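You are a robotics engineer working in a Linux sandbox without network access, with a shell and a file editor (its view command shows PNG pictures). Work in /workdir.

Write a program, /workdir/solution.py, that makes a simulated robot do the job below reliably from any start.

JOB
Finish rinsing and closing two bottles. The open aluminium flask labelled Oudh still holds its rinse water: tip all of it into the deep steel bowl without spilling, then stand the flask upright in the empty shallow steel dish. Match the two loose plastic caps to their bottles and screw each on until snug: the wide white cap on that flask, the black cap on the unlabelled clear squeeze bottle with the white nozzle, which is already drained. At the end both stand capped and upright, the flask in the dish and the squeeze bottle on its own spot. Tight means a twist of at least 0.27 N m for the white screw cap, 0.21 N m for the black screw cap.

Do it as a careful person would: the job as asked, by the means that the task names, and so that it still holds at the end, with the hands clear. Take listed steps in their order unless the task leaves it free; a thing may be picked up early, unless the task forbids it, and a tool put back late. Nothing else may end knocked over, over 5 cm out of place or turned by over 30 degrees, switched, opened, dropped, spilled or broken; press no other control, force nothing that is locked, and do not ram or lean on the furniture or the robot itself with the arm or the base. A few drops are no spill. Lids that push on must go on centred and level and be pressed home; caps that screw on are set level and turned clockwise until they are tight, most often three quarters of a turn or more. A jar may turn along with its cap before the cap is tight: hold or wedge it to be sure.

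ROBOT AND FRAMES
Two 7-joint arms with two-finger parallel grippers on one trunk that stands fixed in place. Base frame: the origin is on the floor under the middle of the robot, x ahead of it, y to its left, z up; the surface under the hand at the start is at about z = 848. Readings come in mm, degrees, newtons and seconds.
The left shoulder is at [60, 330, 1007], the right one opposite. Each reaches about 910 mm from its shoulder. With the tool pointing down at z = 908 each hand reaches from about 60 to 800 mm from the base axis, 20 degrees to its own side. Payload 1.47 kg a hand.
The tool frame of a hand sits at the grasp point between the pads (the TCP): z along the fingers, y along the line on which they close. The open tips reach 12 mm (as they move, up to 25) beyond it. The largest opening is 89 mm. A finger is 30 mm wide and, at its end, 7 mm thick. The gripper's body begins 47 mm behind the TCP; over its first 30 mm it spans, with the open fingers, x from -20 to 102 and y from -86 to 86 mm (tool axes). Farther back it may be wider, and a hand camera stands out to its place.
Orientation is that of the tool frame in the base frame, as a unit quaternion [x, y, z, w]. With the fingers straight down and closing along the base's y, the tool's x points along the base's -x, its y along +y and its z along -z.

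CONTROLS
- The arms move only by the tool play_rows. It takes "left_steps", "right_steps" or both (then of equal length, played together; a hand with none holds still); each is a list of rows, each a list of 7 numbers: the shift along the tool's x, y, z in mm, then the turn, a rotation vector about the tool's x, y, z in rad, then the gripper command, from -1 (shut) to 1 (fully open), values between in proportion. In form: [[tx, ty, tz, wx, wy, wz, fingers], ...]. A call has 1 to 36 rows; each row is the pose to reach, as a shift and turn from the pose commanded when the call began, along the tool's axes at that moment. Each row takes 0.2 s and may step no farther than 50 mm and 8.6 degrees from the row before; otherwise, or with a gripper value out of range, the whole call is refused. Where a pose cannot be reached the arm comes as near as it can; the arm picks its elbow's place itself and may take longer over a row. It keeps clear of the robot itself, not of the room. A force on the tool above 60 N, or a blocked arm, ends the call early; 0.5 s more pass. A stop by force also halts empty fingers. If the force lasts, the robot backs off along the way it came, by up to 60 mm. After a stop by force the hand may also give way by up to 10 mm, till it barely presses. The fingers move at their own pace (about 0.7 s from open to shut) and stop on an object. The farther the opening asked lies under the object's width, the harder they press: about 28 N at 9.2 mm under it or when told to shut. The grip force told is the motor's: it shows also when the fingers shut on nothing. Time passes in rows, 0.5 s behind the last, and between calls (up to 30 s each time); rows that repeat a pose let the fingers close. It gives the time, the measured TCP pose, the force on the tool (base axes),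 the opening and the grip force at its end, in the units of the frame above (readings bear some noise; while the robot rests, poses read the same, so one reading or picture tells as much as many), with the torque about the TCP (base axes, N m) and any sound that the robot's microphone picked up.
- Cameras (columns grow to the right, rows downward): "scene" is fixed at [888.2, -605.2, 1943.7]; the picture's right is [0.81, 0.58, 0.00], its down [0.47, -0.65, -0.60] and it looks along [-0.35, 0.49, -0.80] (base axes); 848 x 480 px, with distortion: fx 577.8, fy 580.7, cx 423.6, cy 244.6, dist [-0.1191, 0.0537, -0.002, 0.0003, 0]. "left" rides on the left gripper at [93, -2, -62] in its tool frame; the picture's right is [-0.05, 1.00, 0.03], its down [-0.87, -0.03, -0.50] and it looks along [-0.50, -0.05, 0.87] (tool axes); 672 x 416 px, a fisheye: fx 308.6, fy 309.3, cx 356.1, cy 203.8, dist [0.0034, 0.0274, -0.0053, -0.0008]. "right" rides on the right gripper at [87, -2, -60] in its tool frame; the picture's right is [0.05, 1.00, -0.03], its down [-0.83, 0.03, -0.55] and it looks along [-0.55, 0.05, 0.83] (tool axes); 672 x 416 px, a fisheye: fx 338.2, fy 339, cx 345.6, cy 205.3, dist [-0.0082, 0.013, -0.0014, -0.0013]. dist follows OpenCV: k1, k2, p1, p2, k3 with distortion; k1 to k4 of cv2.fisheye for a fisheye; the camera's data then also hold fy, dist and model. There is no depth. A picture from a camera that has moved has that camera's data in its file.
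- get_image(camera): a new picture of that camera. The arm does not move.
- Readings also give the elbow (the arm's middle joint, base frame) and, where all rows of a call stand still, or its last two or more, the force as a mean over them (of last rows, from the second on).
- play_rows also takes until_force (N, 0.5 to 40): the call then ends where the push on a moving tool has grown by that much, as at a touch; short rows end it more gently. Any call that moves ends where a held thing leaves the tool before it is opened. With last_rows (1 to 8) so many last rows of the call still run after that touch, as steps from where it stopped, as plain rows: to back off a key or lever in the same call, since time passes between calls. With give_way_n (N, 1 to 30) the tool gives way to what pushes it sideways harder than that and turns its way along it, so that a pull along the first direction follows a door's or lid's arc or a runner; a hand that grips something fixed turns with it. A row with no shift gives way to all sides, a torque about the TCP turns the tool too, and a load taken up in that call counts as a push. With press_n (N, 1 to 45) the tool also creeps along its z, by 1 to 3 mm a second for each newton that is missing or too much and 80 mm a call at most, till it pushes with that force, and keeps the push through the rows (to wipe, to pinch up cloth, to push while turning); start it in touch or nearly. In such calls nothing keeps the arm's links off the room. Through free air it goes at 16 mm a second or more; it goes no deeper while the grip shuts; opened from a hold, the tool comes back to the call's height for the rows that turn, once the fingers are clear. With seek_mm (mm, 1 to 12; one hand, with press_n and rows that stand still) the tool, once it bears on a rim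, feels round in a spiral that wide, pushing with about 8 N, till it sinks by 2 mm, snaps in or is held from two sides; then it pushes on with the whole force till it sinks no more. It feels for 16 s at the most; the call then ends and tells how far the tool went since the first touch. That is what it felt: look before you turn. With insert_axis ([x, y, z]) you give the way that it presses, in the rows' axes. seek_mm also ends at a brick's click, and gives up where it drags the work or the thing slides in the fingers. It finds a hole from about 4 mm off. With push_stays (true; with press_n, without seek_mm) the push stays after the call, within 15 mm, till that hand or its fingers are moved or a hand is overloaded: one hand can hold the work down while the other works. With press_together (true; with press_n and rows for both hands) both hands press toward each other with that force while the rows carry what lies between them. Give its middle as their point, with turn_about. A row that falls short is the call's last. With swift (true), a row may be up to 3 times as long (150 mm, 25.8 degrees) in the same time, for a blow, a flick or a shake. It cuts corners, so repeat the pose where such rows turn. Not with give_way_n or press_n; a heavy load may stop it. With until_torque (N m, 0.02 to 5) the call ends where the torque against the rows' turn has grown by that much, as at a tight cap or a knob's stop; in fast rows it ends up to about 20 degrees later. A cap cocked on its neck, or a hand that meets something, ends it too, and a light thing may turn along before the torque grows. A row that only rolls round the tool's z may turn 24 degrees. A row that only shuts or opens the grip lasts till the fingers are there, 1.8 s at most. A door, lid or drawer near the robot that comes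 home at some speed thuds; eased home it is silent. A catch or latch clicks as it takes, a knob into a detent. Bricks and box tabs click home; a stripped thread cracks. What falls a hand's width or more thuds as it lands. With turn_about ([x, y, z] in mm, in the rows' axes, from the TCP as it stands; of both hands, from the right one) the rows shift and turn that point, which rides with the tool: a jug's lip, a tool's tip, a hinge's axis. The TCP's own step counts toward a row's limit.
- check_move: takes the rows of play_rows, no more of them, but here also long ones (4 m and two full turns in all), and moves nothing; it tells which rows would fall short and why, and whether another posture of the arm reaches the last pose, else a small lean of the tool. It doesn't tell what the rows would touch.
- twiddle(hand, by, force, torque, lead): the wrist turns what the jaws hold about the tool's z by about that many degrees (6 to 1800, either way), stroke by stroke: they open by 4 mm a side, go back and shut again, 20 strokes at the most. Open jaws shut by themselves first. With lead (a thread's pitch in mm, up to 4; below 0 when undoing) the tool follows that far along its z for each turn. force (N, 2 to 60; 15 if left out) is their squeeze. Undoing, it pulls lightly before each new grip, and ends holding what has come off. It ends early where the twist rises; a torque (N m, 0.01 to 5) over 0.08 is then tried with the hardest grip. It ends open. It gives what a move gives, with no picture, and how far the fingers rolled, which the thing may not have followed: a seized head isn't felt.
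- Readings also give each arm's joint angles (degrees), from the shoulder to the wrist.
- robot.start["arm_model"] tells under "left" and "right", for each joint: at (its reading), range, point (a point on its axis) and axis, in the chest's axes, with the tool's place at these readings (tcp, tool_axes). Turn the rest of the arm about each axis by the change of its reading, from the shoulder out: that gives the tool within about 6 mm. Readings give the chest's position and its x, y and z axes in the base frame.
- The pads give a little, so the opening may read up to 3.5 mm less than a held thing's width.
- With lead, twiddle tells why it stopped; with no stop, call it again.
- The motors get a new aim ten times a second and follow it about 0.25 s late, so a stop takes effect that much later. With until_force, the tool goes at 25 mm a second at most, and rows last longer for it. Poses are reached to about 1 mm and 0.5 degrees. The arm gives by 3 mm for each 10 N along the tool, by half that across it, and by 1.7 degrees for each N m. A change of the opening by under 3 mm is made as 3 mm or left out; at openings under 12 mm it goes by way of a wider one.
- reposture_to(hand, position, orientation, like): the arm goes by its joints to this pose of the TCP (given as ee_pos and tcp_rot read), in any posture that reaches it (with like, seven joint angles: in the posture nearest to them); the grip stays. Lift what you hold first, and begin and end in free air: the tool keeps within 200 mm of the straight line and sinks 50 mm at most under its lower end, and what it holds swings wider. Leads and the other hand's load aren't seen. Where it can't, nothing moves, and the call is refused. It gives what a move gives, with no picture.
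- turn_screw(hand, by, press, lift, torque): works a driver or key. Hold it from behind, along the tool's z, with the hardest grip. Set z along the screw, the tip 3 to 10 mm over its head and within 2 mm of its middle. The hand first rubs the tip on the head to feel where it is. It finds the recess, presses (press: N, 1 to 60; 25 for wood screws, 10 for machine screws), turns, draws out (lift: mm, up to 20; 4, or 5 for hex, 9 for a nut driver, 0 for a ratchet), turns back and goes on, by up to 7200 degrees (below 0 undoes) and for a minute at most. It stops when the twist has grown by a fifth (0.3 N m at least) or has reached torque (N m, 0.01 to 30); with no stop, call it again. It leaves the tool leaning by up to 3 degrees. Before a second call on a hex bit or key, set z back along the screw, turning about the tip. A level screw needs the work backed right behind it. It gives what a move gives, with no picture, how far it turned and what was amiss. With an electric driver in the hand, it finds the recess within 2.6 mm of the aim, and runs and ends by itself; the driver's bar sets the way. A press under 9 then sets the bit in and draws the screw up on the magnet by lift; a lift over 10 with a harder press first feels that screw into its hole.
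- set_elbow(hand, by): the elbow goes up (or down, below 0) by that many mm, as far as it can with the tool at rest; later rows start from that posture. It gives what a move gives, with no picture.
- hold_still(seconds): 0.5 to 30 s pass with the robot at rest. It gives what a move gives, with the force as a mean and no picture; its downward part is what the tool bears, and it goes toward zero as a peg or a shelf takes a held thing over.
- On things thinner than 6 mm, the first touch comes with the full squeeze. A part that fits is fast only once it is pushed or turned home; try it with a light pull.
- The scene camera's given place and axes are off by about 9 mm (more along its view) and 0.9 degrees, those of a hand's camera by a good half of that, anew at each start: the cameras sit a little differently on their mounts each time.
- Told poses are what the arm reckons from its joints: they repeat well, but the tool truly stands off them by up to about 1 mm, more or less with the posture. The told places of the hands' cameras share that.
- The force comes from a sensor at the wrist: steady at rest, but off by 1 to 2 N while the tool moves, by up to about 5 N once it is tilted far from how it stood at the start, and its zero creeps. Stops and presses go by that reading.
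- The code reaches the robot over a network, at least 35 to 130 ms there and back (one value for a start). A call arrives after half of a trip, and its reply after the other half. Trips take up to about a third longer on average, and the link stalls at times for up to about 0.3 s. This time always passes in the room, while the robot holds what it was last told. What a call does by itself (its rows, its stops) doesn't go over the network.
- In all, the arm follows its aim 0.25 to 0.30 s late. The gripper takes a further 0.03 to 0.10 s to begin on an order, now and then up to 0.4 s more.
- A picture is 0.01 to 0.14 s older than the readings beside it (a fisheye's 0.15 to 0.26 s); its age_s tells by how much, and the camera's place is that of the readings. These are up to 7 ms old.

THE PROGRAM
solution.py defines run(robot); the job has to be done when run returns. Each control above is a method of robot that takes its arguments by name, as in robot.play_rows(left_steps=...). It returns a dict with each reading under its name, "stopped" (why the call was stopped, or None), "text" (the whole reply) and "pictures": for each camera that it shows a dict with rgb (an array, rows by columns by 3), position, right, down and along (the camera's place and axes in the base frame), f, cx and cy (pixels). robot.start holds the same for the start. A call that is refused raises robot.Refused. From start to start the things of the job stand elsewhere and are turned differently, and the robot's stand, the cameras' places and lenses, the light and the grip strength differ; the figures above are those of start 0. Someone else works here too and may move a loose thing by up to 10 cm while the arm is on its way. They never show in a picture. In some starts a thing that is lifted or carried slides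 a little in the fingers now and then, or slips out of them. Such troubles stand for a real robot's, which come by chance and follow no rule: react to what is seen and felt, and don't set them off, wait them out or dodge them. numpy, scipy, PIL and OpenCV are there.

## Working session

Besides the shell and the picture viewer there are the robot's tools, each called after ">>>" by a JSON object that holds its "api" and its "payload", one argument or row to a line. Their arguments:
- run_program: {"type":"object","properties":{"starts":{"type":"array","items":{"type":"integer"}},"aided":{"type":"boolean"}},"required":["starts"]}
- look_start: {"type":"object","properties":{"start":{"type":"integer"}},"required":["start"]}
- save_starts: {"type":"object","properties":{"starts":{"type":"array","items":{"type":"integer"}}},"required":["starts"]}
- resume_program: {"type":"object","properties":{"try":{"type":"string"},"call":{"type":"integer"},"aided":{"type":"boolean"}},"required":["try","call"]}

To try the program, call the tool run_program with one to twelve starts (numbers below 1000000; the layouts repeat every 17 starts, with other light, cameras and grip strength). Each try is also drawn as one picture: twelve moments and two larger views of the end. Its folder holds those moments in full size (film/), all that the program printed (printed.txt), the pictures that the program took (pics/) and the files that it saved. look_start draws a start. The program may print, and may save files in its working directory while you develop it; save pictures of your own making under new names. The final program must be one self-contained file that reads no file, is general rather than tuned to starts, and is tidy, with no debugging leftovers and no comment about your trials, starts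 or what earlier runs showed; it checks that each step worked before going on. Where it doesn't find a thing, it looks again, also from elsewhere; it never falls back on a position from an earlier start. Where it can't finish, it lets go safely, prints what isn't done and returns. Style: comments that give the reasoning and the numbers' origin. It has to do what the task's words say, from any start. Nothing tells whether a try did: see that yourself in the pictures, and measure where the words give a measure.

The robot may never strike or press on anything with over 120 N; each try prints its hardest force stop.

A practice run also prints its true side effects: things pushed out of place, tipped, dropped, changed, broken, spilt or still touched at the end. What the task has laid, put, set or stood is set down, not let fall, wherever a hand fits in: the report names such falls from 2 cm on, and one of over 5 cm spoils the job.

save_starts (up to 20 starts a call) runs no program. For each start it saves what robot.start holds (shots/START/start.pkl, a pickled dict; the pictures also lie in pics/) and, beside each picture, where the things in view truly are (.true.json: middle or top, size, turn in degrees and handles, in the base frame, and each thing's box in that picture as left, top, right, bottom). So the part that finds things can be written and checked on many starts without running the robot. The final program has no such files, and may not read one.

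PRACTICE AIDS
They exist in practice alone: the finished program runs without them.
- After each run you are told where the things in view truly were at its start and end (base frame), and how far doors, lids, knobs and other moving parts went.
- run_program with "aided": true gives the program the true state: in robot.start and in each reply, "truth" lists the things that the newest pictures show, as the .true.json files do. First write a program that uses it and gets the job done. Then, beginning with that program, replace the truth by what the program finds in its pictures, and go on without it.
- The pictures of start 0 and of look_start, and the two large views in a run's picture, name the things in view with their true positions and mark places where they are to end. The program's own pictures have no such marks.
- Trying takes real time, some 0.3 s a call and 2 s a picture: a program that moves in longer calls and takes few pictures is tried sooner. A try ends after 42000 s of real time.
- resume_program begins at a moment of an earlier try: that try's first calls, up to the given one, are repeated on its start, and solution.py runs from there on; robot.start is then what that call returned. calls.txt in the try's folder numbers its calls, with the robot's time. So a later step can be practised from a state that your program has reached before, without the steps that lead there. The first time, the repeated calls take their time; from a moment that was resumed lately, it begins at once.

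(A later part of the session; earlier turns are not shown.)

```bash
cd /workdir; cat src/p3_room.py src/p4_find.py; cat dev/off.py
```

```text
def table_height(views, cloth_z):
    """The plane under the block on which the views agree about the wood's grain, and where they do."""
    grid = Grid(3, (300, -400), (900, 400))
    bare = [v.valid - v.reddish for v in views]
    heights = cloth_z - np.arange(90, 170, 3.0)
    scores = np.array([agreement(views, grid, z, bare, 4).sum() for z in heights])
    top = np.argsort(scores)[-4:]
    a, b, _ = np.polyfit(heights[top] - heights[0], scores[top], 2)
    z = heights[0] - b / (2 * a)
    score = blur(agreement(views, grid, z, bare, 4), 4)
    return z, grid.at(z)[score > np.percentile(score, 60)]


def hull_of(mask):
    filled = np.zeros(mask.shape, np.uint8)
    cv2.fillConvexPoly(filled, cv2.convexHull(cv2.findNonZero(mask.astype(np.uint8))), 1)
    return filled > 0


def median_at(view, points, image):
    values, seen = view.sample(points[None, ::4], image, view.valid)
    return np.median(values[seen > 0.99], axis=0) if (seen > 0.99).sum() > 30 else None


class Room:
    """The table, the cloth-covered block on it and a height map of all that stands about."""

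    def __init__(self, views, cloth_z):
        self.cloth_z = cloth_z
        self.table_z, self.wood_samples = table_height(views, cloth_z)
        self.grid = grid = Grid(4)
        core = ndimage.binary_erosion(cloth_area(views, grid, cloth_z)[0], iterations=6)
        self.cloth_samples = grid.at(cloth_z)[core]
        for view in views:
            self.segment(view)
        self.block = hull_of(largest(self.share(views, "cloth", cloth_z - 3) > 0.8))
        self.table = hull_of(largest(self.share(views, "wood", self.table_z) > 0.6))
        self.ground = np.where(self.block, cloth_z, self.table_z)
        self.rises = self.carve(views)

    def share(self, views, kind, z):
        """Share of the views that show this kind of surface at each cell of the plane z."""
        pairs = [v.sample(self.grid.at(z), getattr(v, kind), v.valid) for v in views]
        return sum(a * b for a, b in pairs) / np.maximum(sum(b for _, b in pairs), 2)

    def cell(self, image, xy):
        """A map's values at these places."""
        ij = np.clip(np.rint((xy[..., :2] - self.grid.low) / self.grid.step).astype(int), 0, np.array(image.shape) - 1)
        return image[ij[..., 0], ij[..., 1]]

    def segment(self, view):
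        """Sort a view's pixels into wood, cloth and things, by the colours that both have in that very picture."""
        level = np.log(blur(view.rgb, 1.2) + 8)
        tint = level[..., :2] - level[..., 1:]
        wood_tint = median_at(view, self.wood_samples, tint)
        cloth_tint = median_at(view, self.cloth_samples, tint)
        if wood_tint is None:
            wood_tint = cloth_tint - (0.35, 0) if cloth_tint is not None else np.median(tint[view.valid > 0], axis=0)
        limit = wood_tint[0] + 0.2 if cloth_tint is None else (wood_tint[0] + cloth_tint[0]) / 2
        cloth = (tint[..., 0] > limit) & (tint[..., 1] > (wood_tint if cloth_tint is None else cloth_tint)[1] - 0.3)
        wood = (np.linalg.norm(tint - wood_tint, axis=2) < 0.16) & (view.valid > 0) & ~cloth

        def relative(channel, mask):
            weight = mask.astype(np.float32)
            return channel - blur(channel * weight, 22) / (blur(weight, 22) + 1e-6)

        # Steel mirrors the wood's colour, but darker; clear plastic is paler than what it stands on.
        wood &= np.abs(relative(level[..., 1], wood)) < 0.25
        shift = np.hypot(relative(tint[..., 0], wood), relative(tint[..., 1], wood))
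        wood &= (np.abs(relative(level[..., 1], wood)) < 0.17) & (shift < 0.08)
        ground = cloth & (relative(level[..., 0], cloth) > 0)
        pale = (relative(level[..., 2], ground) > 0.08) & (relative(tint[..., 0], ground) < -0.07)
        things = (~wood & ~cloth | cloth & pale).astype(np.uint8)
        things = cv2.morphologyEx(things, cv2.MORPH_OPEN, np.ones((3, 3), np.uint8))
        view.things = cv2.morphologyEx(things, cv2.MORPH_CLOSE, np.ones((9, 9), np.uint8)).astype(np.float32)
        view.wood, view.cloth = wood.astype(np.float32), cloth.astype(np.float32)

    def carve(self, views):
        """Height of the things over the ground: over each footprint, the top at which most views show a thing."""
        backed = []
        for view in views:
            pixels = np.dstack(np.indices(view.grey.shape)[::-1]).astype(float)
            # Only the table and the cloth are known backgrounds, and the block hides what is low behind it.
            on_block = self.cell(self.block, view.on_plane(pixels, self.cloth_z))
            on_table = self.cell(self.table, view.on_plane(pixels, self.table_z)) & ~on_block
            usable = view.valid * (view.rays(pixels)[..., 2] < -0.05)
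            backed.append((usable * (on_table | on_block), usable * on_table))
        border = ndimage.binary_dilation(self.block, iterations=8) & ~ndimage.binary_erosion(self.block, iterations=4)
        rises = np.zeros(self.block.shape)
        footprints = None
        for rise in np.arange(4, 220, 6):
            points = self.grid.at(self.ground + rise)
            votes = seen = 0
            for view, masks in zip(views, backed):
                thing, above, below = view.sample(points, view.things, *masks)
                weight = np.where(points[..., 2] > self.cloth_z, above, below)
                votes, seen = votes + thing * weight, seen + weight
            filled = (votes > 0.7 * seen) & (seen > 1.5)
            if footprints is None:
                footprints = ndimage.binary_opening(filled & ~border & (self.table | self.block), np.ones((2, 2)))
            rises[filled & footprints & (rise < rises + 60)] = rise + 3
        return rises


def arc(radius, height, part, channel, sign=1, count=12):
    """Points of a level circle's edge; angles count from the side that faces the camera."""
    low, high = {"all": (0, 360), "near": (-80, 80), "far": (100, 260)}[part]
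    a = np.radians(low + (high - low) * (np.arange(count) + 0.5) / count)
    return [(radius * c, radius * s, height, -s, c, 0, channel, sign) for c, s in zip(np.cos(a), np.sin(a))]


def flanks(radius, low, high, channel, sign=1, count=3):
    """Points of an upright cylinder's two outlines."""
    return [(0, side * radius, h, 0, 0, 1, channel, sign) for side in (-1, 1) for h in np.linspace(low, high, count)]


BRIGHT, PALE, RED = range(3)

# The edges of each thing, in mm from the middle of its foot, and the channel that is higher (1) or lower (-1) inside.
EDGES = {
    "flask": arc(12.3, 122, "all", BRIGHT, -1, 20) + arc(17.3, 104, "near", BRIGHT, 1, 10) + flanks(29, 40, 75, RED, -1),
    "bottle": arc(9.6, 94.5, "far", PALE) + flanks(10.5, 80, 90, PALE, 1, 4) + arc(11.2, 79, "near", PALE, 1, 6),
    "white cap": arc(17.2, 15.5, "all", PALE, 1, 24) + arc(17.2, 1, "near", RED, -1, 6),
    "black cap": arc(12.6, 26, "all", RED, -1, 20) + flanks(13, 6, 20, BRIGHT, -1) + arc(12.6, 1.5, "near", BRIGHT, -1, 8),
    "bowl": arc(41, 6, "far", BRIGHT, 1, 16) + arc(57.5, 65, "far", RED, -1, 16) + arc(56, 64, "near", BRIGHT, 1, 16),
    "dish": arc(41, 3, "all", BRIGHT, 1, 24) + arc(50.5, 16, "all", RED, -1, 24),
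}
EDGES = {name: np.array(rows, float) for name, rows in EDGES.items()}


def channels(view):
    """Brightness, paleness (blue, which wood and cloth lack) and redness, each scaled so that 1 is a clear step."""
    if not hasattr(view, "channels"):
        level = np.log(blur(view.rgb, 0.7) + 12)
        red = level[..., 0] - (level[..., 1] + level[..., 2]) / 2
        view.channels = np.dstack([level.mean(2) / 0.35, level[..., 2] / 0.5, red / 0.16, view.valid]).astype(np.float32)
    return view.channels


def contrast(view, edges, feet, width):
    """For a thing at each of these feet: how clearly the view shows each edge point (-1 to 1), and whether it can."""
    toward = (view.place - feet) * (1, 1, 0)
    toward /= np.linalg.norm(toward, axis=1, keepdims=True)
    frame = np.stack([toward, np.cross(UP, toward), np.broadcast_to(UP, toward.shape)], 1)
    points = feet[:, None] + edges[:, :3] @ frame
    sight = points - view.place
    across = np.cross(edges[:, 3:6] @ frame, sight)
    outward = (edges[:, :3] * (1, 1, 0)) @ frame
    # Never closer to the edge than 1.3 pixels, which is the lens's blur.
    reach = np.maximum(width, 1.3 * np.linalg.norm(sight, axis=2) / view.f[0])
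    across *= (np.sign((across * outward).sum(2)) * reach / np.linalg.norm(across, axis=2))[..., None]
    inner, outer = (view.sample(points + side * across, channels(view))[0] for side in (-1, 1))
    step = (inner - outer)[:, np.arange(len(edges)), edges[:, 6].astype(int)] * edges[:, 7]
    seen = np.minimum(inner[..., 3], outer[..., 3]) > 0.99
    return np.tanh(step) * seen, seen


def evidence(views, edges, feet, width):
    """Mean clearness of a thing's edges over the views; what is mostly out of sight gets little."""
    parts = [contrast(view, edges, feet, width) for view in views]
    seen = sum(s.mean(1) for _, s in parts)
    return sum(c.mean(1) for c, _ in parts) / np.maximum(seen, min(0.7 * len(views), 4))


def refine(views, edges, foot):
    """The foot near this one at which the edges fit best, and the evidence there."""
    for step, width in ((1.5, 2.0), (0.5, 1.0), (0.2, 0.8)):
        offsets = np.array(list(itertools.product(range(-4, 5), range(-4, 5), [0]))) * step
        scores = evidence(views, edges, foot + offsets, width)
        weights = np.exp((scores - scores.max()) / 0.01)
        foot = foot + weights @ offsets / weights.sum()
    return foot, evidence(views, edges, foot[None], 2.0)[0]


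def search(views, name, feet, count=4):
    """The likeliest places of a thing among these feet, as (foot, evidence), the best first."""
    scores = np.concatenate([evidence(views, EDGES[name], part, 3.0) for part in np.array_split(feet, 1 + len(feet) // 4000)])
    found = []
    for _ in range(count):
        foot = feet[scores.argmax()]
        found.append(refine(views, EDGES[name], foot))
        scores[np.linalg.norm(feet - foot, axis=1) < 30] = -1
    return sorted(found, key=lambda f: -f[1])

import sys,glob,json,pickle,time,os; sys.path.insert(0,'/workdir/dev')
import geo
src=''.join(open(f).read() for f in sorted(glob.glob('/workdir/src/p*.py')))
exec(compile(src,'all','exec'))
def mounts(s):
    # told camera mount in the tool frame, from the start's readings
    f=f'/workdir/shots/{s}/start.pkl'
    st=pickle.load(open(f if os.path.exists(f) else '/workdir/shots/0/start.pkl','rb')); M={}
    for h in HANDS:
        p=st['pictures'][h]; R=Rotation.from_quat(st[h+'_tcp_rot']).as_matrix(); t=np.array(st[h+'_ee_pos'])
        Rc=Rotation.from_matrix(np.array([p[k] for k in('right','down','along')]).T).as_matrix()
        M[h]=(R.T@(np.array(p['position'])-t),R.T@Rc)
    return M
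def loadview(path,M,gap=89):
    p=json.load(open(path[:-4]+'.json')); p['rgb']=cv2.imread(path)[...,::-1].copy(); h='left' if 'left' in os.path.basename(path) else 'right'
    Rc=Rotation.from_matrix(np.array([p[k] for k in('right','down','along')]).T).as_matrix()
    R=Rc@M[h][1].T; t=np.array(p['position'])-R@M[h][0]
    v=View(p,h,t,R,gap); v.path=path; return v
def survey(run,s,n=99):
    M=mounts(s); return [loadview(f,M) for f in sorted(glob.glob(f'/workdir/runs/{run}_start{s}/pics/*.png')) if 'scene' not in f][:n]
def save(name,rgb): cv2.imwrite('/workdir/dev/'+name,np.ascontiguousarray(np.clip(rgb,0,255).astype(np.uint8)[...,::-1]))
def tile(ims,cols):
    ims=[np.dstack([i]*3) if i.ndim==2 else i for i in ims]
    while len(ims)%cols: ims.append(ims[0]*0)
    return np.vstack([np.hstack(ims[i:i+cols]) for i in range(0,len(ims),cols)])
np.set_printoptions(precision=2,suppress=True,linewidth=200)
def calview(s,run='013'):
    V=survey(run,s); m,z=pickle.load(open(f'/workdir/dev/cal{s}.pkl','rb'))
    for v in V: v.remount(m[v.hand]); v.valid=v.free_pixels()
    return V,z
def truths(s):
    T=geo.truth(s%17); f=T['aluminium flask']; b=T['plain plastic bottle']; zt=f['foot_top_z'][0]; a=np.radians(b['yaw']); 
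    P=lambda t,z:np.array([*t['centre'][:2],z],float)
    d=dict(flask=P(f,zt),bowl=P(T['steel wash bowl'],zt),dish=P(T['steel drip dish'],zt),bottle=P(b,zt+130))
    d['black']=d['bottle']+turn('z',b['yaw']-97)@[76,-41,0]; d['white']=d['flask']+turn('z',b['yaw']-97)@[-13,92,0]
    return d
def crop(v,p,size,out=200):
    # virtual pinhole look at p, upright
    d=p-v.place; D=np.linalg.norm(d); d/=D; r=np.cross(d,UP); r/=np.linalg.norm(r); u=np.cross(d,r)
    t=np.linspace(-size/2,size/2,out); P=p+t[None,:,None]*r+t[:,None,None]*u
    uv=v.project(P).astype(np.float32); return cv2.remap(v.rgb,uv[...,0],uv[...,1],cv2.INTER_CUBIC)
def room(s):
    V,z=calview(s); f=f'/workdir/dev/room{s}.pkl'
    if not os.path.exists(f):
        R=Room(V,z); d=dict(R.__dict__); d.pop('grid'); pickle.dump(d,open(f,'wb'))
    R=Room.__new__(Room); R.__dict__=pickle.load(open(f,'rb')); R.grid=Grid(4); return V,R
```

```bash
cd /workdir; cat dev/kin.py dev/lib0.py dev/com.py dev/geo.py; cat solution.py | tail -60
```

```text
class Chain:
    def __init__(s,start,h):
        m=start['arm_model'][h]; o=np.array(start['chest position']); C=np.array(start['chest axes']).T
        s.at=np.radians(m['at']); s.lim=np.radians(m['range']); s.pt=np.array(m['point'])@C.T+o
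        ax=np.array(m['axis'])@C.T; s.ax=ax/np.linalg.norm(ax,axis=1,keepdims=True)
        s.tcp=C@np.array(m['tcp'])+o; s.R0=Rot.from_matrix(C@np.array(m['tool_axes']).T).as_matrix()
        s.K=np.array([np.cross(np.eye(3),a) for a in s.ax]); s.K2=s.K@s.K
    def fk(s,q):
        q=np.atleast_2d(q); n=len(q); R=np.tile(np.eye(3),(n,1,1)); t=np.zeros((n,3)); P=[];Ax=[]
        for j in range(7):
            P.append(R@s.pt[j]+t); Ax.append(R@s.ax[j]); d=(q[:,j]-s.at[j])[:,None,None]
            R=R@(np.eye(3)+np.sin(d)*s.K[j]+(1-np.cos(d))*s.K2[j]); t=P[-1]-R@s.pt[j]
        return R@s.tcp+t,R@s.R0,np.stack(P,1),np.stack(Ax,1)
    def ik(s,p,R,q,it=40,margin=0.05):
        q=np.array(np.atleast_2d(q),float)
        for i in range(it+1):
            t,Rt,P,Ax=s.fk(q)
            e=np.concatenate([(p-t)/300,Rot.from_matrix(R@Rt.transpose(0,2,1)).as_rotvec()],1)
            if i==it: break
            J=np.concatenate([np.cross(Ax,t[:,None]-P)/300,Ax],2).transpose(0,2,1)
            dq=(J.transpose(0,2,1)@np.linalg.solve(J@J.transpose(0,2,1)+1e-3*np.eye(6),e[...,None]))[...,0]
            dq/=np.maximum(1,np.abs(dq).max(1,keepdims=True)/.4)
            q=np.clip(q+dq,s.lim[:,0]+margin,s.lim[:,1]-margin)
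        return q,np.linalg.norm(e,axis=1)*300
import numpy as np, cv2, json, pickle, math
from scipy.spatial.transform import Rotation as Rot
def toolR(az,pitch,roll=0.0):
    """z leans by pitch (deg from straight down) toward azimuth az; roll 0: camera on the far/top side"""
    base=np.diag([1.,-1.,-1.])
    return Rot.from_euler('z',az,degrees=True).as_matrix()@Rot.from_euler('y',-pitch,degrees=True).as_matrix()@base@Rot.from_euler('z',roll,degrees=True).as_matrix()
class Arms:
    def __init__(s,robot):
        s.r=robot; s.last=robot.start; s.grip={'left':1.0,'right':1.0}; s.log=[]
    def pose(s,h):
        return np.array(s.last[h+'_ee_pos'],float),Rot.from_quat(s.last[h+'_tcp_rot']).as_matrix()
    def call(s,name,**k):
        r=getattr(s.r,name)(**k)
        if 'left_ee_pos' in r: s.last=r
        return r
    def show(s,h,tag=''):
        r=s.last; print(tag,'t',r['time'],h,r[h+'_ee_pos'],r[h+'_tcp_rot'],'F',r[h+'_wrist_force'],'T',r[h+'_ft_torque'],'gap',r[h+'_finger_gap'],r[h+'_gripper_force'],'q',r[h+'_joint angles'],r.get('stopped'))
    def rows(s,h,poses,grip=None):
        p0,R0=s.pose(h); g=s.grip[h] if grip is None else grip
        return [list(map(float,[*(R0.T@(p-p0)),*Rot.from_matrix(R0.T@R).as_rotvec(),g])) for p,R in poses]
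    def line(s,h,p,R=None,step=40,turn=7,**k):
        p=np.array(p,float)
        while True:
            p0,R0=s.pose(h); R1=R0 if R is None else R
            w=Rot.from_matrix(R0.T@R1).as_rotvec()
            n=max(1,math.ceil(np.linalg.norm(p-p0)/step),math.ceil(np.degrees(np.linalg.norm(w))/turn))
            P=[(p0+(p-p0)*i/n,R0@Rot.from_rotvec(w*i/n).as_matrix()) for i in range(1,n+1)]
            r=s.call('play_rows',**{h+'_steps':s.rows(h,P[:36])},**k)
            if n<=36 or r['stopped']: return r
    def fingers(s,h,gap):
        s.grip[h]=float(np.clip(gap/44.5-1,-1,1))
        return s.call('play_rows',**{h+'_steps':[[0,0,0,0,0,0,s.grip[h]]]*2})
    def repo(s,h,p,R,like=None):
        k={} if like is None else {'like':list(map(float,like))}
        return s.call('reposture_to',hand=h,position=list(map(float,p)),orientation=list(map(float,Rot.from_matrix(R).as_quat())),**k)
    def pic(s,c):
        return s.r.get_image(camera=c)
def solve(A,h,p,R,seed=None):
    c=A.ch[h]; rng=np.random.default_rng(0)
    q0=rng.uniform(c.lim[:,0],c.lim[:,1],(200,7)); q0[:,0]*=.4; q0[:,2]*=.2; q0[:,1]=q0[:,1]*.4+.4
    q,e=c.ik(np.array(p,float),R,q0); q=q[e<1]
    t,_,P,Ax=c.fk(q); sc=P[:,3,2]*.3+P[:,5,2]-100*np.abs(q[:,2])
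    return np.degrees(q[np.argmax(sc)])
def go(A,h,p,R):
    A.repo(h,p,R,solve(A,h,p,R)); A.show(h)
def weigh(A,h,tag=''):
    r=A.call('hold_still',seconds=1); print('weigh',tag,r[h+'_wrist_force'],r[h+'_ft_torque'],r[h+'_finger_gap'],r[h+'_gripper_force'],[k for k in r if 'sound' in k or 'heard' in k])
def tr(r,name):
    for t in r.get('truth',[]):
        if t['name']==name: print('   truth',t)
Z=np.array([0,0,1.])
def short(A,h,tag=''):
    r=A.last; p,R=A.pose(h); o='left' if h=='right' else 'right'
    print(tag,'t',r['time'],p,'yaw %.1f'%np.degrees(np.arctan2(R[1,0],R[0,0])),'F',r[h+'_wrist_force'],'T',r[h+'_ft_torque'],'gap',r[h+'_finger_gap'],r[h+'_gripper_force'],'| F',r[o+'_wrist_force'],'T',r[o+'_ft_torque'],r[o+'_finger_gap'],r.get('stopped'),{k:v for k,v in r.items() if not k.startswith(('left_','right_','chest','text','time','stopped','pictures','truth','left joints','right joints'))})
def near(r,name,p):
    for t in r.get('truth',[]):
        if t['name']==name and np.linalg.norm(np.array(t['centre'][:2])-p[:2])<60: print('   truth',name,t['centre'],t['yaw'],t['tilt'],t['foot_top_z'])
def mini(A,h,tag):
    r=A.last; p,R=A.pose(h); print(tag,p,'yaw %.1f'%np.degrees(np.arctan2(R[1,0],R[0,0])),r[h+'_wrist_force'],r[h+'_ft_torque'],r[h+'_finger_gap'],(r['stopped'] or '')[:50],{k:v for k,v in r.items() if not k.startswith(('left','right','chest','text','time','stopped','pictures','truth'))})
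import numpy as np, cv2, json, pickle
from scipy.spatial.transform import Rotation as Rot
class Cam:
    def __init__(s,p):
        s.rgb=p.get('rgb'); s.pos=np.array(p['position'],float)
        R=np.array([p['right'],p['down'],p['along']],float).T
        u,_,vt=np.linalg.svd(R); s.R=u@vt
        s.f=np.array([p['f'],p['fy']]); s.c=np.array([p['cx'],p['cy']]); s.k=np.array(p['dist'],float); s.fish=p['model']=='fisheye'
    def project(s,P):
        q=(np.asarray(P,float)-s.pos)@s.R
        x,y,z=q[...,0],q[...,1],q[...,2]; k=s.k
        if s.fish:
            r=np.hypot(x,y)+1e-9; t=np.arctan2(r,z); t2=t*t
            g=t*(1+t2*(k[0]+t2*(k[1]+t2*(k[2]+t2*k[3]))))/r
            return np.stack([x*g,y*g],-1)*s.f+s.c
        x=x/z;y=y/z;r2=x*x+y*y; g=1+r2*(k[0]+r2*(k[1]+r2*k[4]))
        return np.stack([x*g+2*k[2]*x*y+k[3]*(r2+2*x*x),y*g+k[2]*(r2+2*y*y)+2*k[3]*x*y],-1)*s.f+s.c
    def rays(s,uv):
        m=(np.asarray(uv,float)-s.c)/s.f; k=s.k
        if s.fish:
            rd=np.linalg.norm(m,axis=-1)+1e-9; t=rd.copy()
            for _ in range(12):
                t2=t*t; t=rd/(1+t2*(k[0]+t2*(k[1]+t2*(k[2]+t2*k[3]))))
            d=np.concatenate([m*(np.sin(t)/rd)[...,None],np.cos(t)[...,None]],-1)
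        else:
            u=cv2.undistortPoints(m.reshape(-1,1,2),np.eye(3),k).reshape(m.shape)
            d=np.concatenate([u,np.ones(u.shape[:-1]+(1,))],-1); d/=np.linalg.norm(d,axis=-1,keepdims=True)
        return d@s.R.T
    def on_plane(s,uv,z):
        d=s.rays(uv); return s.pos+d*((z-s.pos[2])/d[...,2])[...,None]
def ortho(c,z,xr=(200,1000),yr=(-550,550),res=1.0):
    X,Y=np.meshgrid(np.arange(xr[1],xr[0],-res),np.arange(yr[1],yr[0],-res),indexing='ij')
    uv=c.project(np.stack([X,Y,np.full_like(X,z)],-1)).astype(np.float32)
    return cv2.remap(c.rgb,uv[...,0],uv[...,1],cv2.INTER_CUBIC)
def start(s): return pickle.load(open(f'/workdir/shots/{s}/start.pkl','rb'))
def truth(s):
    T={}
    for c in ['scene','left','right']:
        for t in json.load(open(f'/workdir/shots/{s}/pics/000_{c}.true.json'))['things']: T[t['name']]=t
    return T
def loadpic(path):
    p=json.load(open(path[:-4]+'.json')); p['rgb']=cv2.imread(path)[...,::-1].copy(); return Cam(p)
def save(name,rgb): cv2.imwrite('/workdir/dev/'+name,np.ascontiguousarray(rgb[...,::-1]))
    def __init__(s,start,h):
        m=start['arm_model'][h]; o=np.array(start['chest position']); C=np.array(start['chest axes']).T
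        s.at=np.radians(m['at']); s.lim=np.radians(m['range']); s.pt=np.array(m['point'])@C.T+o
        ax=np.array(m['axis'])@C.T; s.ax=ax/np.linalg.norm(ax,axis=1,keepdims=True)
        s.tcp=C@np.array(m['tcp'])+o; s.R0=Rot.from_matrix(C@np.array(m['tool_axes']).T).as_matrix()
        s.K=np.array([np.cross(np.eye(3),a) for a in s.ax]); s.K2=s.K@s.K
    def fk(s,q):
        q=np.atleast_2d(q); n=len(q); R=np.tile(np.eye(3),(n,1,1)); t=np.zeros((n,3)); P=[];Ax=[]
        for j in range(7):
            P.append(R@s.pt[j]+t); Ax.append(R@s.ax[j]); d=(q[:,j]-s.at[j])[:,None,None]
            R=R@(np.eye(3)+np.sin(d)*s.K[j]+(1-np.cos(d))*s.K2[j]); t=P[-1]-R@s.pt[j]
        return R@s.tcp+t,R@s.R0,np.stack(P,1),np.stack(Ax,1)
    def ik(s,p,R,q,it=40,margin=0.05):
        q=np.array(np.atleast_2d(q),float)
        for i in range(it+1):
            t,Rt,P,Ax=s.fk(q)
            e=np.concatenate([(p-t)/300,Rot.from_matrix(R@Rt.transpose(0,2,1)).as_rotvec()],1)
            if i==it: break
            J=np.concatenate([np.cross(Ax,t[:,None]-P)/300,Ax],2).transpose(0,2,1)
            dq=(J.transpose(0,2,1)@np.linalg.solve(J@J.transpose(0,2,1)+1e-3*np.eye(6),e[...,None]))[...,0]
            dq/=np.maximum(1,np.abs(dq).max(1,keepdims=True)/.4)
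            q=np.clip(q+dq,s.lim[:,0]+margin,s.lim[:,1]-margin)
        return q,np.linalg.norm(e,axis=1)*300
def solve(A,h,p,R,seed=None):
    c=A.ch[h]; rng=np.random.default_rng(0)
    q0=rng.uniform(c.lim[:,0],c.lim[:,1],(200,7)); q0[:,0]*=.4; q0[:,2]*=.2; q0[:,1]=q0[:,1]*.4+.4
    q,e=c.ik(np.array(p,float),R,q0); q=q[e<1]
    t,_,P,Ax=c.fk(q); sc=P[:,3,2]*.3+P[:,5,2]-100*np.abs(q[:,2])
    return np.degrees(q[np.argmax(sc)])
def go(A,h,p,R):
    A.repo(h,p,R,solve(A,h,p,R)); A.show(h)
def weigh(A,h,tag=''):
    r=A.call('hold_still',seconds=1); print('weigh',tag,r[h+'_wrist_force'],r[h+'_ft_torque'],r[h+'_finger_gap'],r[h+'_gripper_force'],[k for k in r if 'sound' in k or 'heard' in k])
def tr(r,name):
    for t in r.get('truth',[]):
        if t['name']==name: print('   truth',t)
Z=np.array([0,0,1.])
def short(A,h,tag=''):
    r=A.last; p,R=A.pose(h); o='left' if h=='right' else 'right'
    print(tag,'t',r['time'],p,'yaw %.1f'%np.degrees(np.arctan2(R[1,0],R[0,0])),'F',r[h+'_wrist_force'],'T',r[h+'_ft_torque'],'gap',r[h+'_finger_gap'],r[h+'_gripper_force'],'| F',r[o+'_wrist_force'],'T',r[o+'_ft_torque'],r[o+'_finger_gap'],r.get('stopped'),{k:v for k,v in r.items() if not k.startswith(('left_','right_','chest','text','time','stopped','pictures','truth','left joints','right joints'))})
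def near(r,name,p):
    for t in r.get('truth',[]):
        if t['name']==name and np.linalg.norm(np.array(t['centre'][:2])-p[:2])<60: print('   truth',name,t['centre'],t['yaw'],t['tilt'],t['foot_top_z'])
def mini(A,h,tag):
    r=A.last; p,R=A.pose(h); print(tag,p,'yaw %.1f'%np.degrees(np.arctan2(R[1,0],R[0,0])),r[h+'_wrist_force'],r[h+'_ft_torque'],r[h+'_finger_gap'],(r['stopped'] or '')[:50],{k:v for k,v in r.items() if not k.startswith(('left','right','chest','text','time','stopped','pictures','truth'))})
def posture(A,h,p,R,q0):
    c=A.ch[h]; q,e=c.ik(np.array(p,float),R,q0); return np.degrees(q[0]),e[0]
def run(robot):
    A=Arms(robot); A.ch={h:Chain(robot.start,h) for h in ('left','right')}
    A.call('play_rows',right_steps=A.rows('right',[(A.pose('right')[0]+(np.array([300,-400,1150])-A.pose('right')[0])*i/8,A.pose('right')[1]) for i in range(1,9)]))
    for h,s in (('left',1),('right',-1)):
        for x,y,z,az,p in [(430,170,1060,-90,20),(380,60,1060,0,35),(520,120,1080,-20,65),(730,90,1060,-25,40),(640,230,1060,-80,45),(600,80,1060,60,20)]:
            R=toolR(s*az,p); P=np.array([x,s*y,z],float); c=A.ch[h]
            rng=np.random.default_rng(0); q0=rng.uniform(c.lim[:,0],c.lim[:,1],(100,7))*[.4,.3,.1,1,.4,1,1]
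            q,e=c.ik(P,R,q0); q=q[e<1]; q=q[np.argmin(np.abs(q[:,2])*2+np.abs(q[:,4])+np.abs(q[:,0])*.3)]
            try: A.repo(h,P,R,np.degrees(q))
            except robot.Refused as ex: print(ex); continue
            A.pic(h)
            if robot.start.get('v'): A.show(h)
        A.repo(h,[300,s*400,1150],toolR(0,0))
```

View /workdir/start0/pics/000_scene.png

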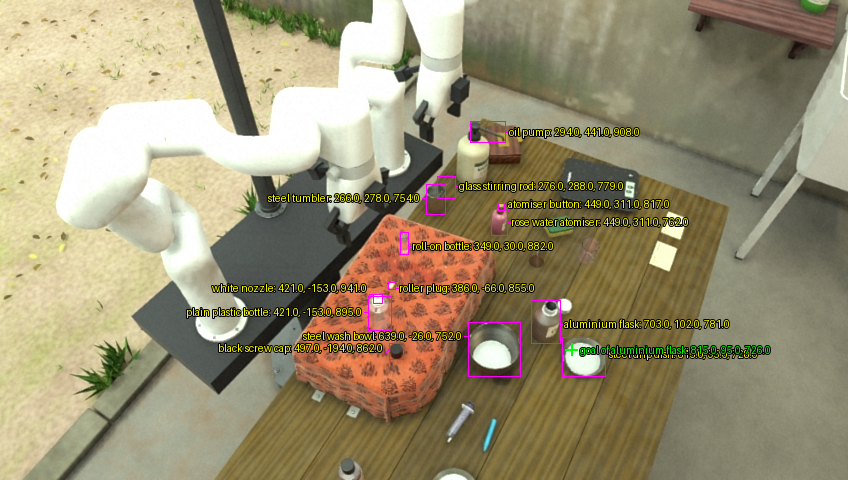

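```bash
cd /workdir; cat dev/e3.py dev/e4.py dev/e5.py dev/e6.py dev/e7.py dev/e8.py | cut -c1-220; ls shots
```

```text
def run(robot):
    A=Arms(robot); A.ch={h:Chain(robot.start,h) for h in ('left','right')}
    F=np.array([534,-194,723.]); B=np.array([618,-90,788.]); h='right'
    R=toolR(-20,75); g=F+55*Z
    go(A,'left',[560,130,960],toolR(-80,60))
    go(A,h,g-R[:,2]*80+Z*150,R)
    A.line(h,g-R[:,2]*80); A.show(h); weigh(A,h,'empty')
    A.line(h,g,step=15); A.show(h); A.pic(h)
    A.fingers(h,0); A.show(h)
    A.line(h,g+Z*20,step=10); weigh(A,h,'full'); tr(A.pic(h),'aluminium flask')
    A.line(h,g+Z*90,step=20); weigh(A,h,'full')
    m0=R.T@Z
    def pose(rho):
        Rr=R@Rot.from_euler('z',-rho,degrees=True).as_matrix(); m=Rr@m0
        th=np.arccos(np.clip(m[2],-1,1)); u=np.array([m[0],m[1],0]); u/=np.linalg.norm(u)
        dn=np.cos(th)*u-np.sin(th)*Z
        H=np.interp(np.degrees(th),[0,45,70,90,110,140],[140,95,50,30,30,45])
        lip=B+H*Z-10*u
        return lip-13*dn-68*m,Rr,np.degrees(th)
    A.line(h,*pose(7)[:2],step=20)
    rho=7
    for nxt in (35,55,70,80,90,100,110,120,130,140,150):
        P=[pose(x)[:2] for x in np.linspace(rho,nxt,int((nxt-rho)/2.5)+1)[1:]]; rho=nxt
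        r=A.call('play_rows',right_steps=A.rows(h,P)); A.show(h,f'{pose(rho)[2]:.0f}')
        weigh(A,h); A.pic('left'); weigh(A,h)
        if nxt in (90,130): A.pic(h)
    P=[pose(x)[:2] for x in np.linspace(rho,7,30)[1:]]
    r=A.call('play_rows',right_steps=A.rows(h,P))
    A.line(h,g+Z*90,R); weigh(A,h,'after'); tr(A.pic(h),'aluminium flask')
    D=np.array([425,-167,723.])
    A.line(h,D+Z*145); A.line(h,D+Z*70); r=A.line(h,D+Z*50,step=3,until_force=3); A.show(h); print(r['text'][-300:])
    A.fingers(h,89); p,_=A.pose(h); A.line(h,p-R[:,2]*40+Z*100); tr(A.pic(h),'aluminium flask')
def short(A,h,tag=''):
    r=A.last; p,R=A.pose(h); o='left' if h=='right' else 'right'
    print(tag,'t',r['time'],p,'yaw %.1f'%np.degrees(np.arctan2(R[1,0],R[0,0])),'F',r[h+'_wrist_force'],'T',r[h+'_ft_torque'],'gap',r[h+'_finger_gap'],r[h+'_gripper_force'],'| F',r[o+'_wrist_force'],'T',r[o+'_ft_torque'],
def run(robot):
    A=Arms(robot); st=pickle.loads(bytes.fromhex(ST)); A.ch={h:Chain(st,h) for h in ('left','right')}
    print('arm_model' in robot.start)
    F=np.array([425,-167,727.]); C=np.array([508,-283,723.]); h='right'; o='left'
    p,R=A.pose(h); A.line(h,p+Z*100)
    go(A,h,C+Z*200,toolR(-40,0)); A.fingers(h,55)
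    A.line(h,C+Z*60); A.pic(h); A.line(h,C+Z*27,step=10); A.fingers(h,0); short(A,h,'cap'); A.pic(h)
    A.line(h,C+Z*200); tr(A.pic(h),'white screw cap')
    Ro=toolR(-80,86); g=F+Z*54-Ro[:,2]*8
    go(A,o,g-Ro[:,2]*80+Z*120,Ro); A.line(o,g-Ro[:,2]*80); A.line(o,g,step=15); A.show(o); A.fingers(o,0); A.show(o); A.pic(o)
    A.line(h,F+Z*200); A.line(h,F+Z*155,step=10); short(A,h,'above'); A.pic(h); A.pic(o)
    for a in (-90,-60,-30,30,60,90,120,150):
        print(a,robot.check_move(right_steps=[[0,0,20,0,0,0,-1],[0,0,20,0,0,float(np.radians(a)),-1]])['text'])
    A.line(h,F+Z*125,step=2,until_force=4); short(A,h,'touch'); A.pic(h); tr(A.pic(o),'white screw cap')
    for k in range(7):
        for j in range(4):
            r=A.call('play_rows',right_steps=[[0,0,0,0,0,float(np.radians(5*i)),-1] for i in range(1,5)],press_n=5,until_torque=0.3); short(A,h,f'turn{k}.{j}')
            if r['stopped']: break
        tr(A.pic(o),'white screw cap')
        if r['stopped']: break
        A.fingers(h,44); short(A,h,'open'); p,R=A.pose(h); A.line(h,p,toolR(-40,0)); A.fingers(h,0); short(A,h,'shut')
    A.fingers(h,50); p,R=A.pose(h); A.line(h,p+Z*80); A.pic(o); A.pic(h)
def run(robot):
    A=Arms(robot); A.ch={h:Chain(robot.start,h) for h in ('left','right')}
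    F=np.array([421,-153,849.]); C=np.array([497,-194,849.]); h='left'; o='right'
    A.line(o,[300,-400,1150])
    go(A,h,F+Z*220,toolR(-28,0)); A.fingers(h,45); A.line(h,C+Z*150+[-15,15,0]); A.line(h,C+Z*100)
    A.line(h,C+Z*70); A.pic(h); A.line(h,C+Z*30,step=10); A.fingers(h,0); short(A,h,'cap'); A.pic(h)
    A.line(h,C+Z*100); A.line(h,C+Z*160+[-15,15,0]); tr(A.pic(h),'black screw cap'); A.line(h,F+[0,60,260],toolR(100,0))
    Ro=toolR(60,86); g=F+Z*52-Ro[:,2]*8
    go(A,o,g-Ro[:,2]*80+Z*120,Ro); A.line(o,g-Ro[:,2]*80); A.line(o,g,step=15); A.show(o)
    for gap in (52,46,43,40,37,0):
        A.fingers(o,gap); A.show(o,str(gap))
    A.pic(o)
    A.line(h,F+Z*200); A.line(h,F+Z*140,step=10); short(A,h,'above'); A.pic(h); A.pic(o)
    A.line(h,F+Z*100,step=2,until_force=4); short(A,h,'touch'); A.pic(h); tr(A.pic(o),'black screw cap')
    for k in range(7):
        for j in range(4):
            r=A.call('play_rows',**{h+'_steps':[[0,0,0,0,0,float(np.radians(5*i)),-1] for i in range(1,5)]},press_n=5,until_torque=0.1); short(A,h,f'turn{k}.{j}')
            if r['stopped']: break
        tr(A.pic(o),'black screw cap')
        if r['stopped']: break
        A.fingers(h,36); p,R=A.pose(h); A.line(h,p,toolR(100,0)); A.fingers(h,0); short(A,h,'shut')
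    A.fingers(h,36); p,R=A.pose(h); A.line(h,p,toolR(100,0)); A.fingers(h,0); short(A,h,'shut')
    for j in range(20):
        r=A.call('play_rows',**{h+'_steps':[[0,0,0,0,0,float(np.radians(4)),-1]]*2}); short(A,h,f'fin{j}')
        if j%3==0:
            r=A.pic(o); tr(r,'black screw cap'); tr(r,'plain plastic bottle')
    A.fingers(h,50); p,R=A.pose(h); A.line(h,p+Z*80); A.pic(o); A.pic(h)
    A.fingers(o,89); A.line(o,g-Ro[:,2]*80); A.pic(o)
def run(robot):
    A=Arms(robot); A.grip={'left':-1,'right':-1}
    F=np.array([421,-153,849.]); h='left'; o='right'
    for d in ([0,0],[1,0.5],[2.5,0],[0,-2],[-1.5,1.5],[1,0.5]):
        d=np.array([*d,0])
        A.line(h,F+d+Z*132,toolR(100,0),step=10); short(A,h,'above %s'%d)
        A.line(h,F+d+Z*100,step=2,until_force=3); short(A,h,'touch')
        for k in range(3):
            r=A.call('play_rows',left_steps=[[0,0,0,0,0,0,-1]]*2,press_n=8,seek_mm=4); short(A,h,'seek'); print('      ',r['text'].split('\n')[-1][:250])
            r=A.pic(o); near(r,'black screw cap',F); near(r,'plain plastic bottle',F)
            if A.pose(h)[0][2]<962: break
        A.line(h,A.pose(h)[0]*[1,1,0]+Z*981,step=5)
def mini(A,h,tag):
    r=A.last; p,R=A.pose(h); print(tag,p,'yaw %.1f'%np.degrees(np.arctan2(R[1,0],R[0,0])),r[h+'_wrist_force'],r[h+'_ft_torque'],r[h+'_finger_gap'],(r['stopped'] or '')[:50],{k:v for k,v in r.items() if not k.startswith((
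def run(robot):
    A=Arms(robot); A.grip={'left':-1,'right':-1}
    F=np.array([421,-153,849.]); h='left'; o='right'
    for k in range(7):
        r=A.call('play_rows',**{h+'_steps':[[0,0,0,0,0,float(np.radians(5*i)),-1] for i in range(1,17)]},press_n=4,until_torque=0.1); mini(A,h,f'turn{k}')
        near(A.pic(o),'black screw cap',F)
        z=A.pose(h)[0]
        A.fingers(h,36); A.line(h,z,toolR(100,0)); A.fingers(h,0); mini(A,h,'shut')
        if r['stopped']: break
    for j in range(20):
        r=A.call('play_rows',**{h+'_steps':[[0,0,0,0,0,float(np.radians(4)),-1]]*3}); mini(A,h,f'fin{j}')
        if j%4==3:
            r=A.pic(o); near(r,'black screw cap',F); near(r,'plain plastic bottle',F)
    A.fingers(h,50); p,R=A.pose(h); A.line(h,p+Z*80); A.pic(o); A.pic(h)
    A.fingers(o,89); p,R=A.pose(o); A.line(o,p-R[:,2]*80); A.pic(o)
def run(robot):
    A=Arms(robot); A.ch={h:Chain(robot.start,h) for h in ('left','right')}
    T={t['name']:t for t in robot.start['truth']}
    foot=lambda n: np.array([*T[n]['centre'][:2],T[n]['foot_top_z'][0]])
    F=foot('aluminium flask'); D=foot('steel drip dish'); S=foot('plain plastic bottle'); h='right'
    A.line('left',[350,350,1150])
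    if F[0]<620:
        go(A,h,F+Z*220,toolR(-30,0)); A.fingers(h,50); A.line(h,F+Z*131,step=15); A.fingers(h,0); A.line(h,F+Z*170); A.line(h,D+Z*170); A.line(h,D+Z*120,step=2,until_force=3); P=D;name='aluminium flask'
    else:
        go(A,h,S+Z*220,toolR(-30,0)); A.fingers(h,40); A.line(h,S+Z*106,step=15); A.fingers(h,0); P=S;name='plain plastic bottle'
    for n in (10,20,30):
        A.call('play_rows',right_steps=[[0,0,0,0,0,0,-1]]*8,press_n=n)
        r=A.call('play_rows',right_steps=[[0,0,0,0,0,float(np.radians(i)),-1] for i in range(1,7)],press_n=n); mini(A,h,str(n))
    r=A.pic(h); near(r,name,P); near(r,'steel drip dish',P)
    A.fingers(h,60); A.line(h,P+Z*220)
0
1
10
11
12
13
14
15
16
2
3
4
5
6
7
8
9
```

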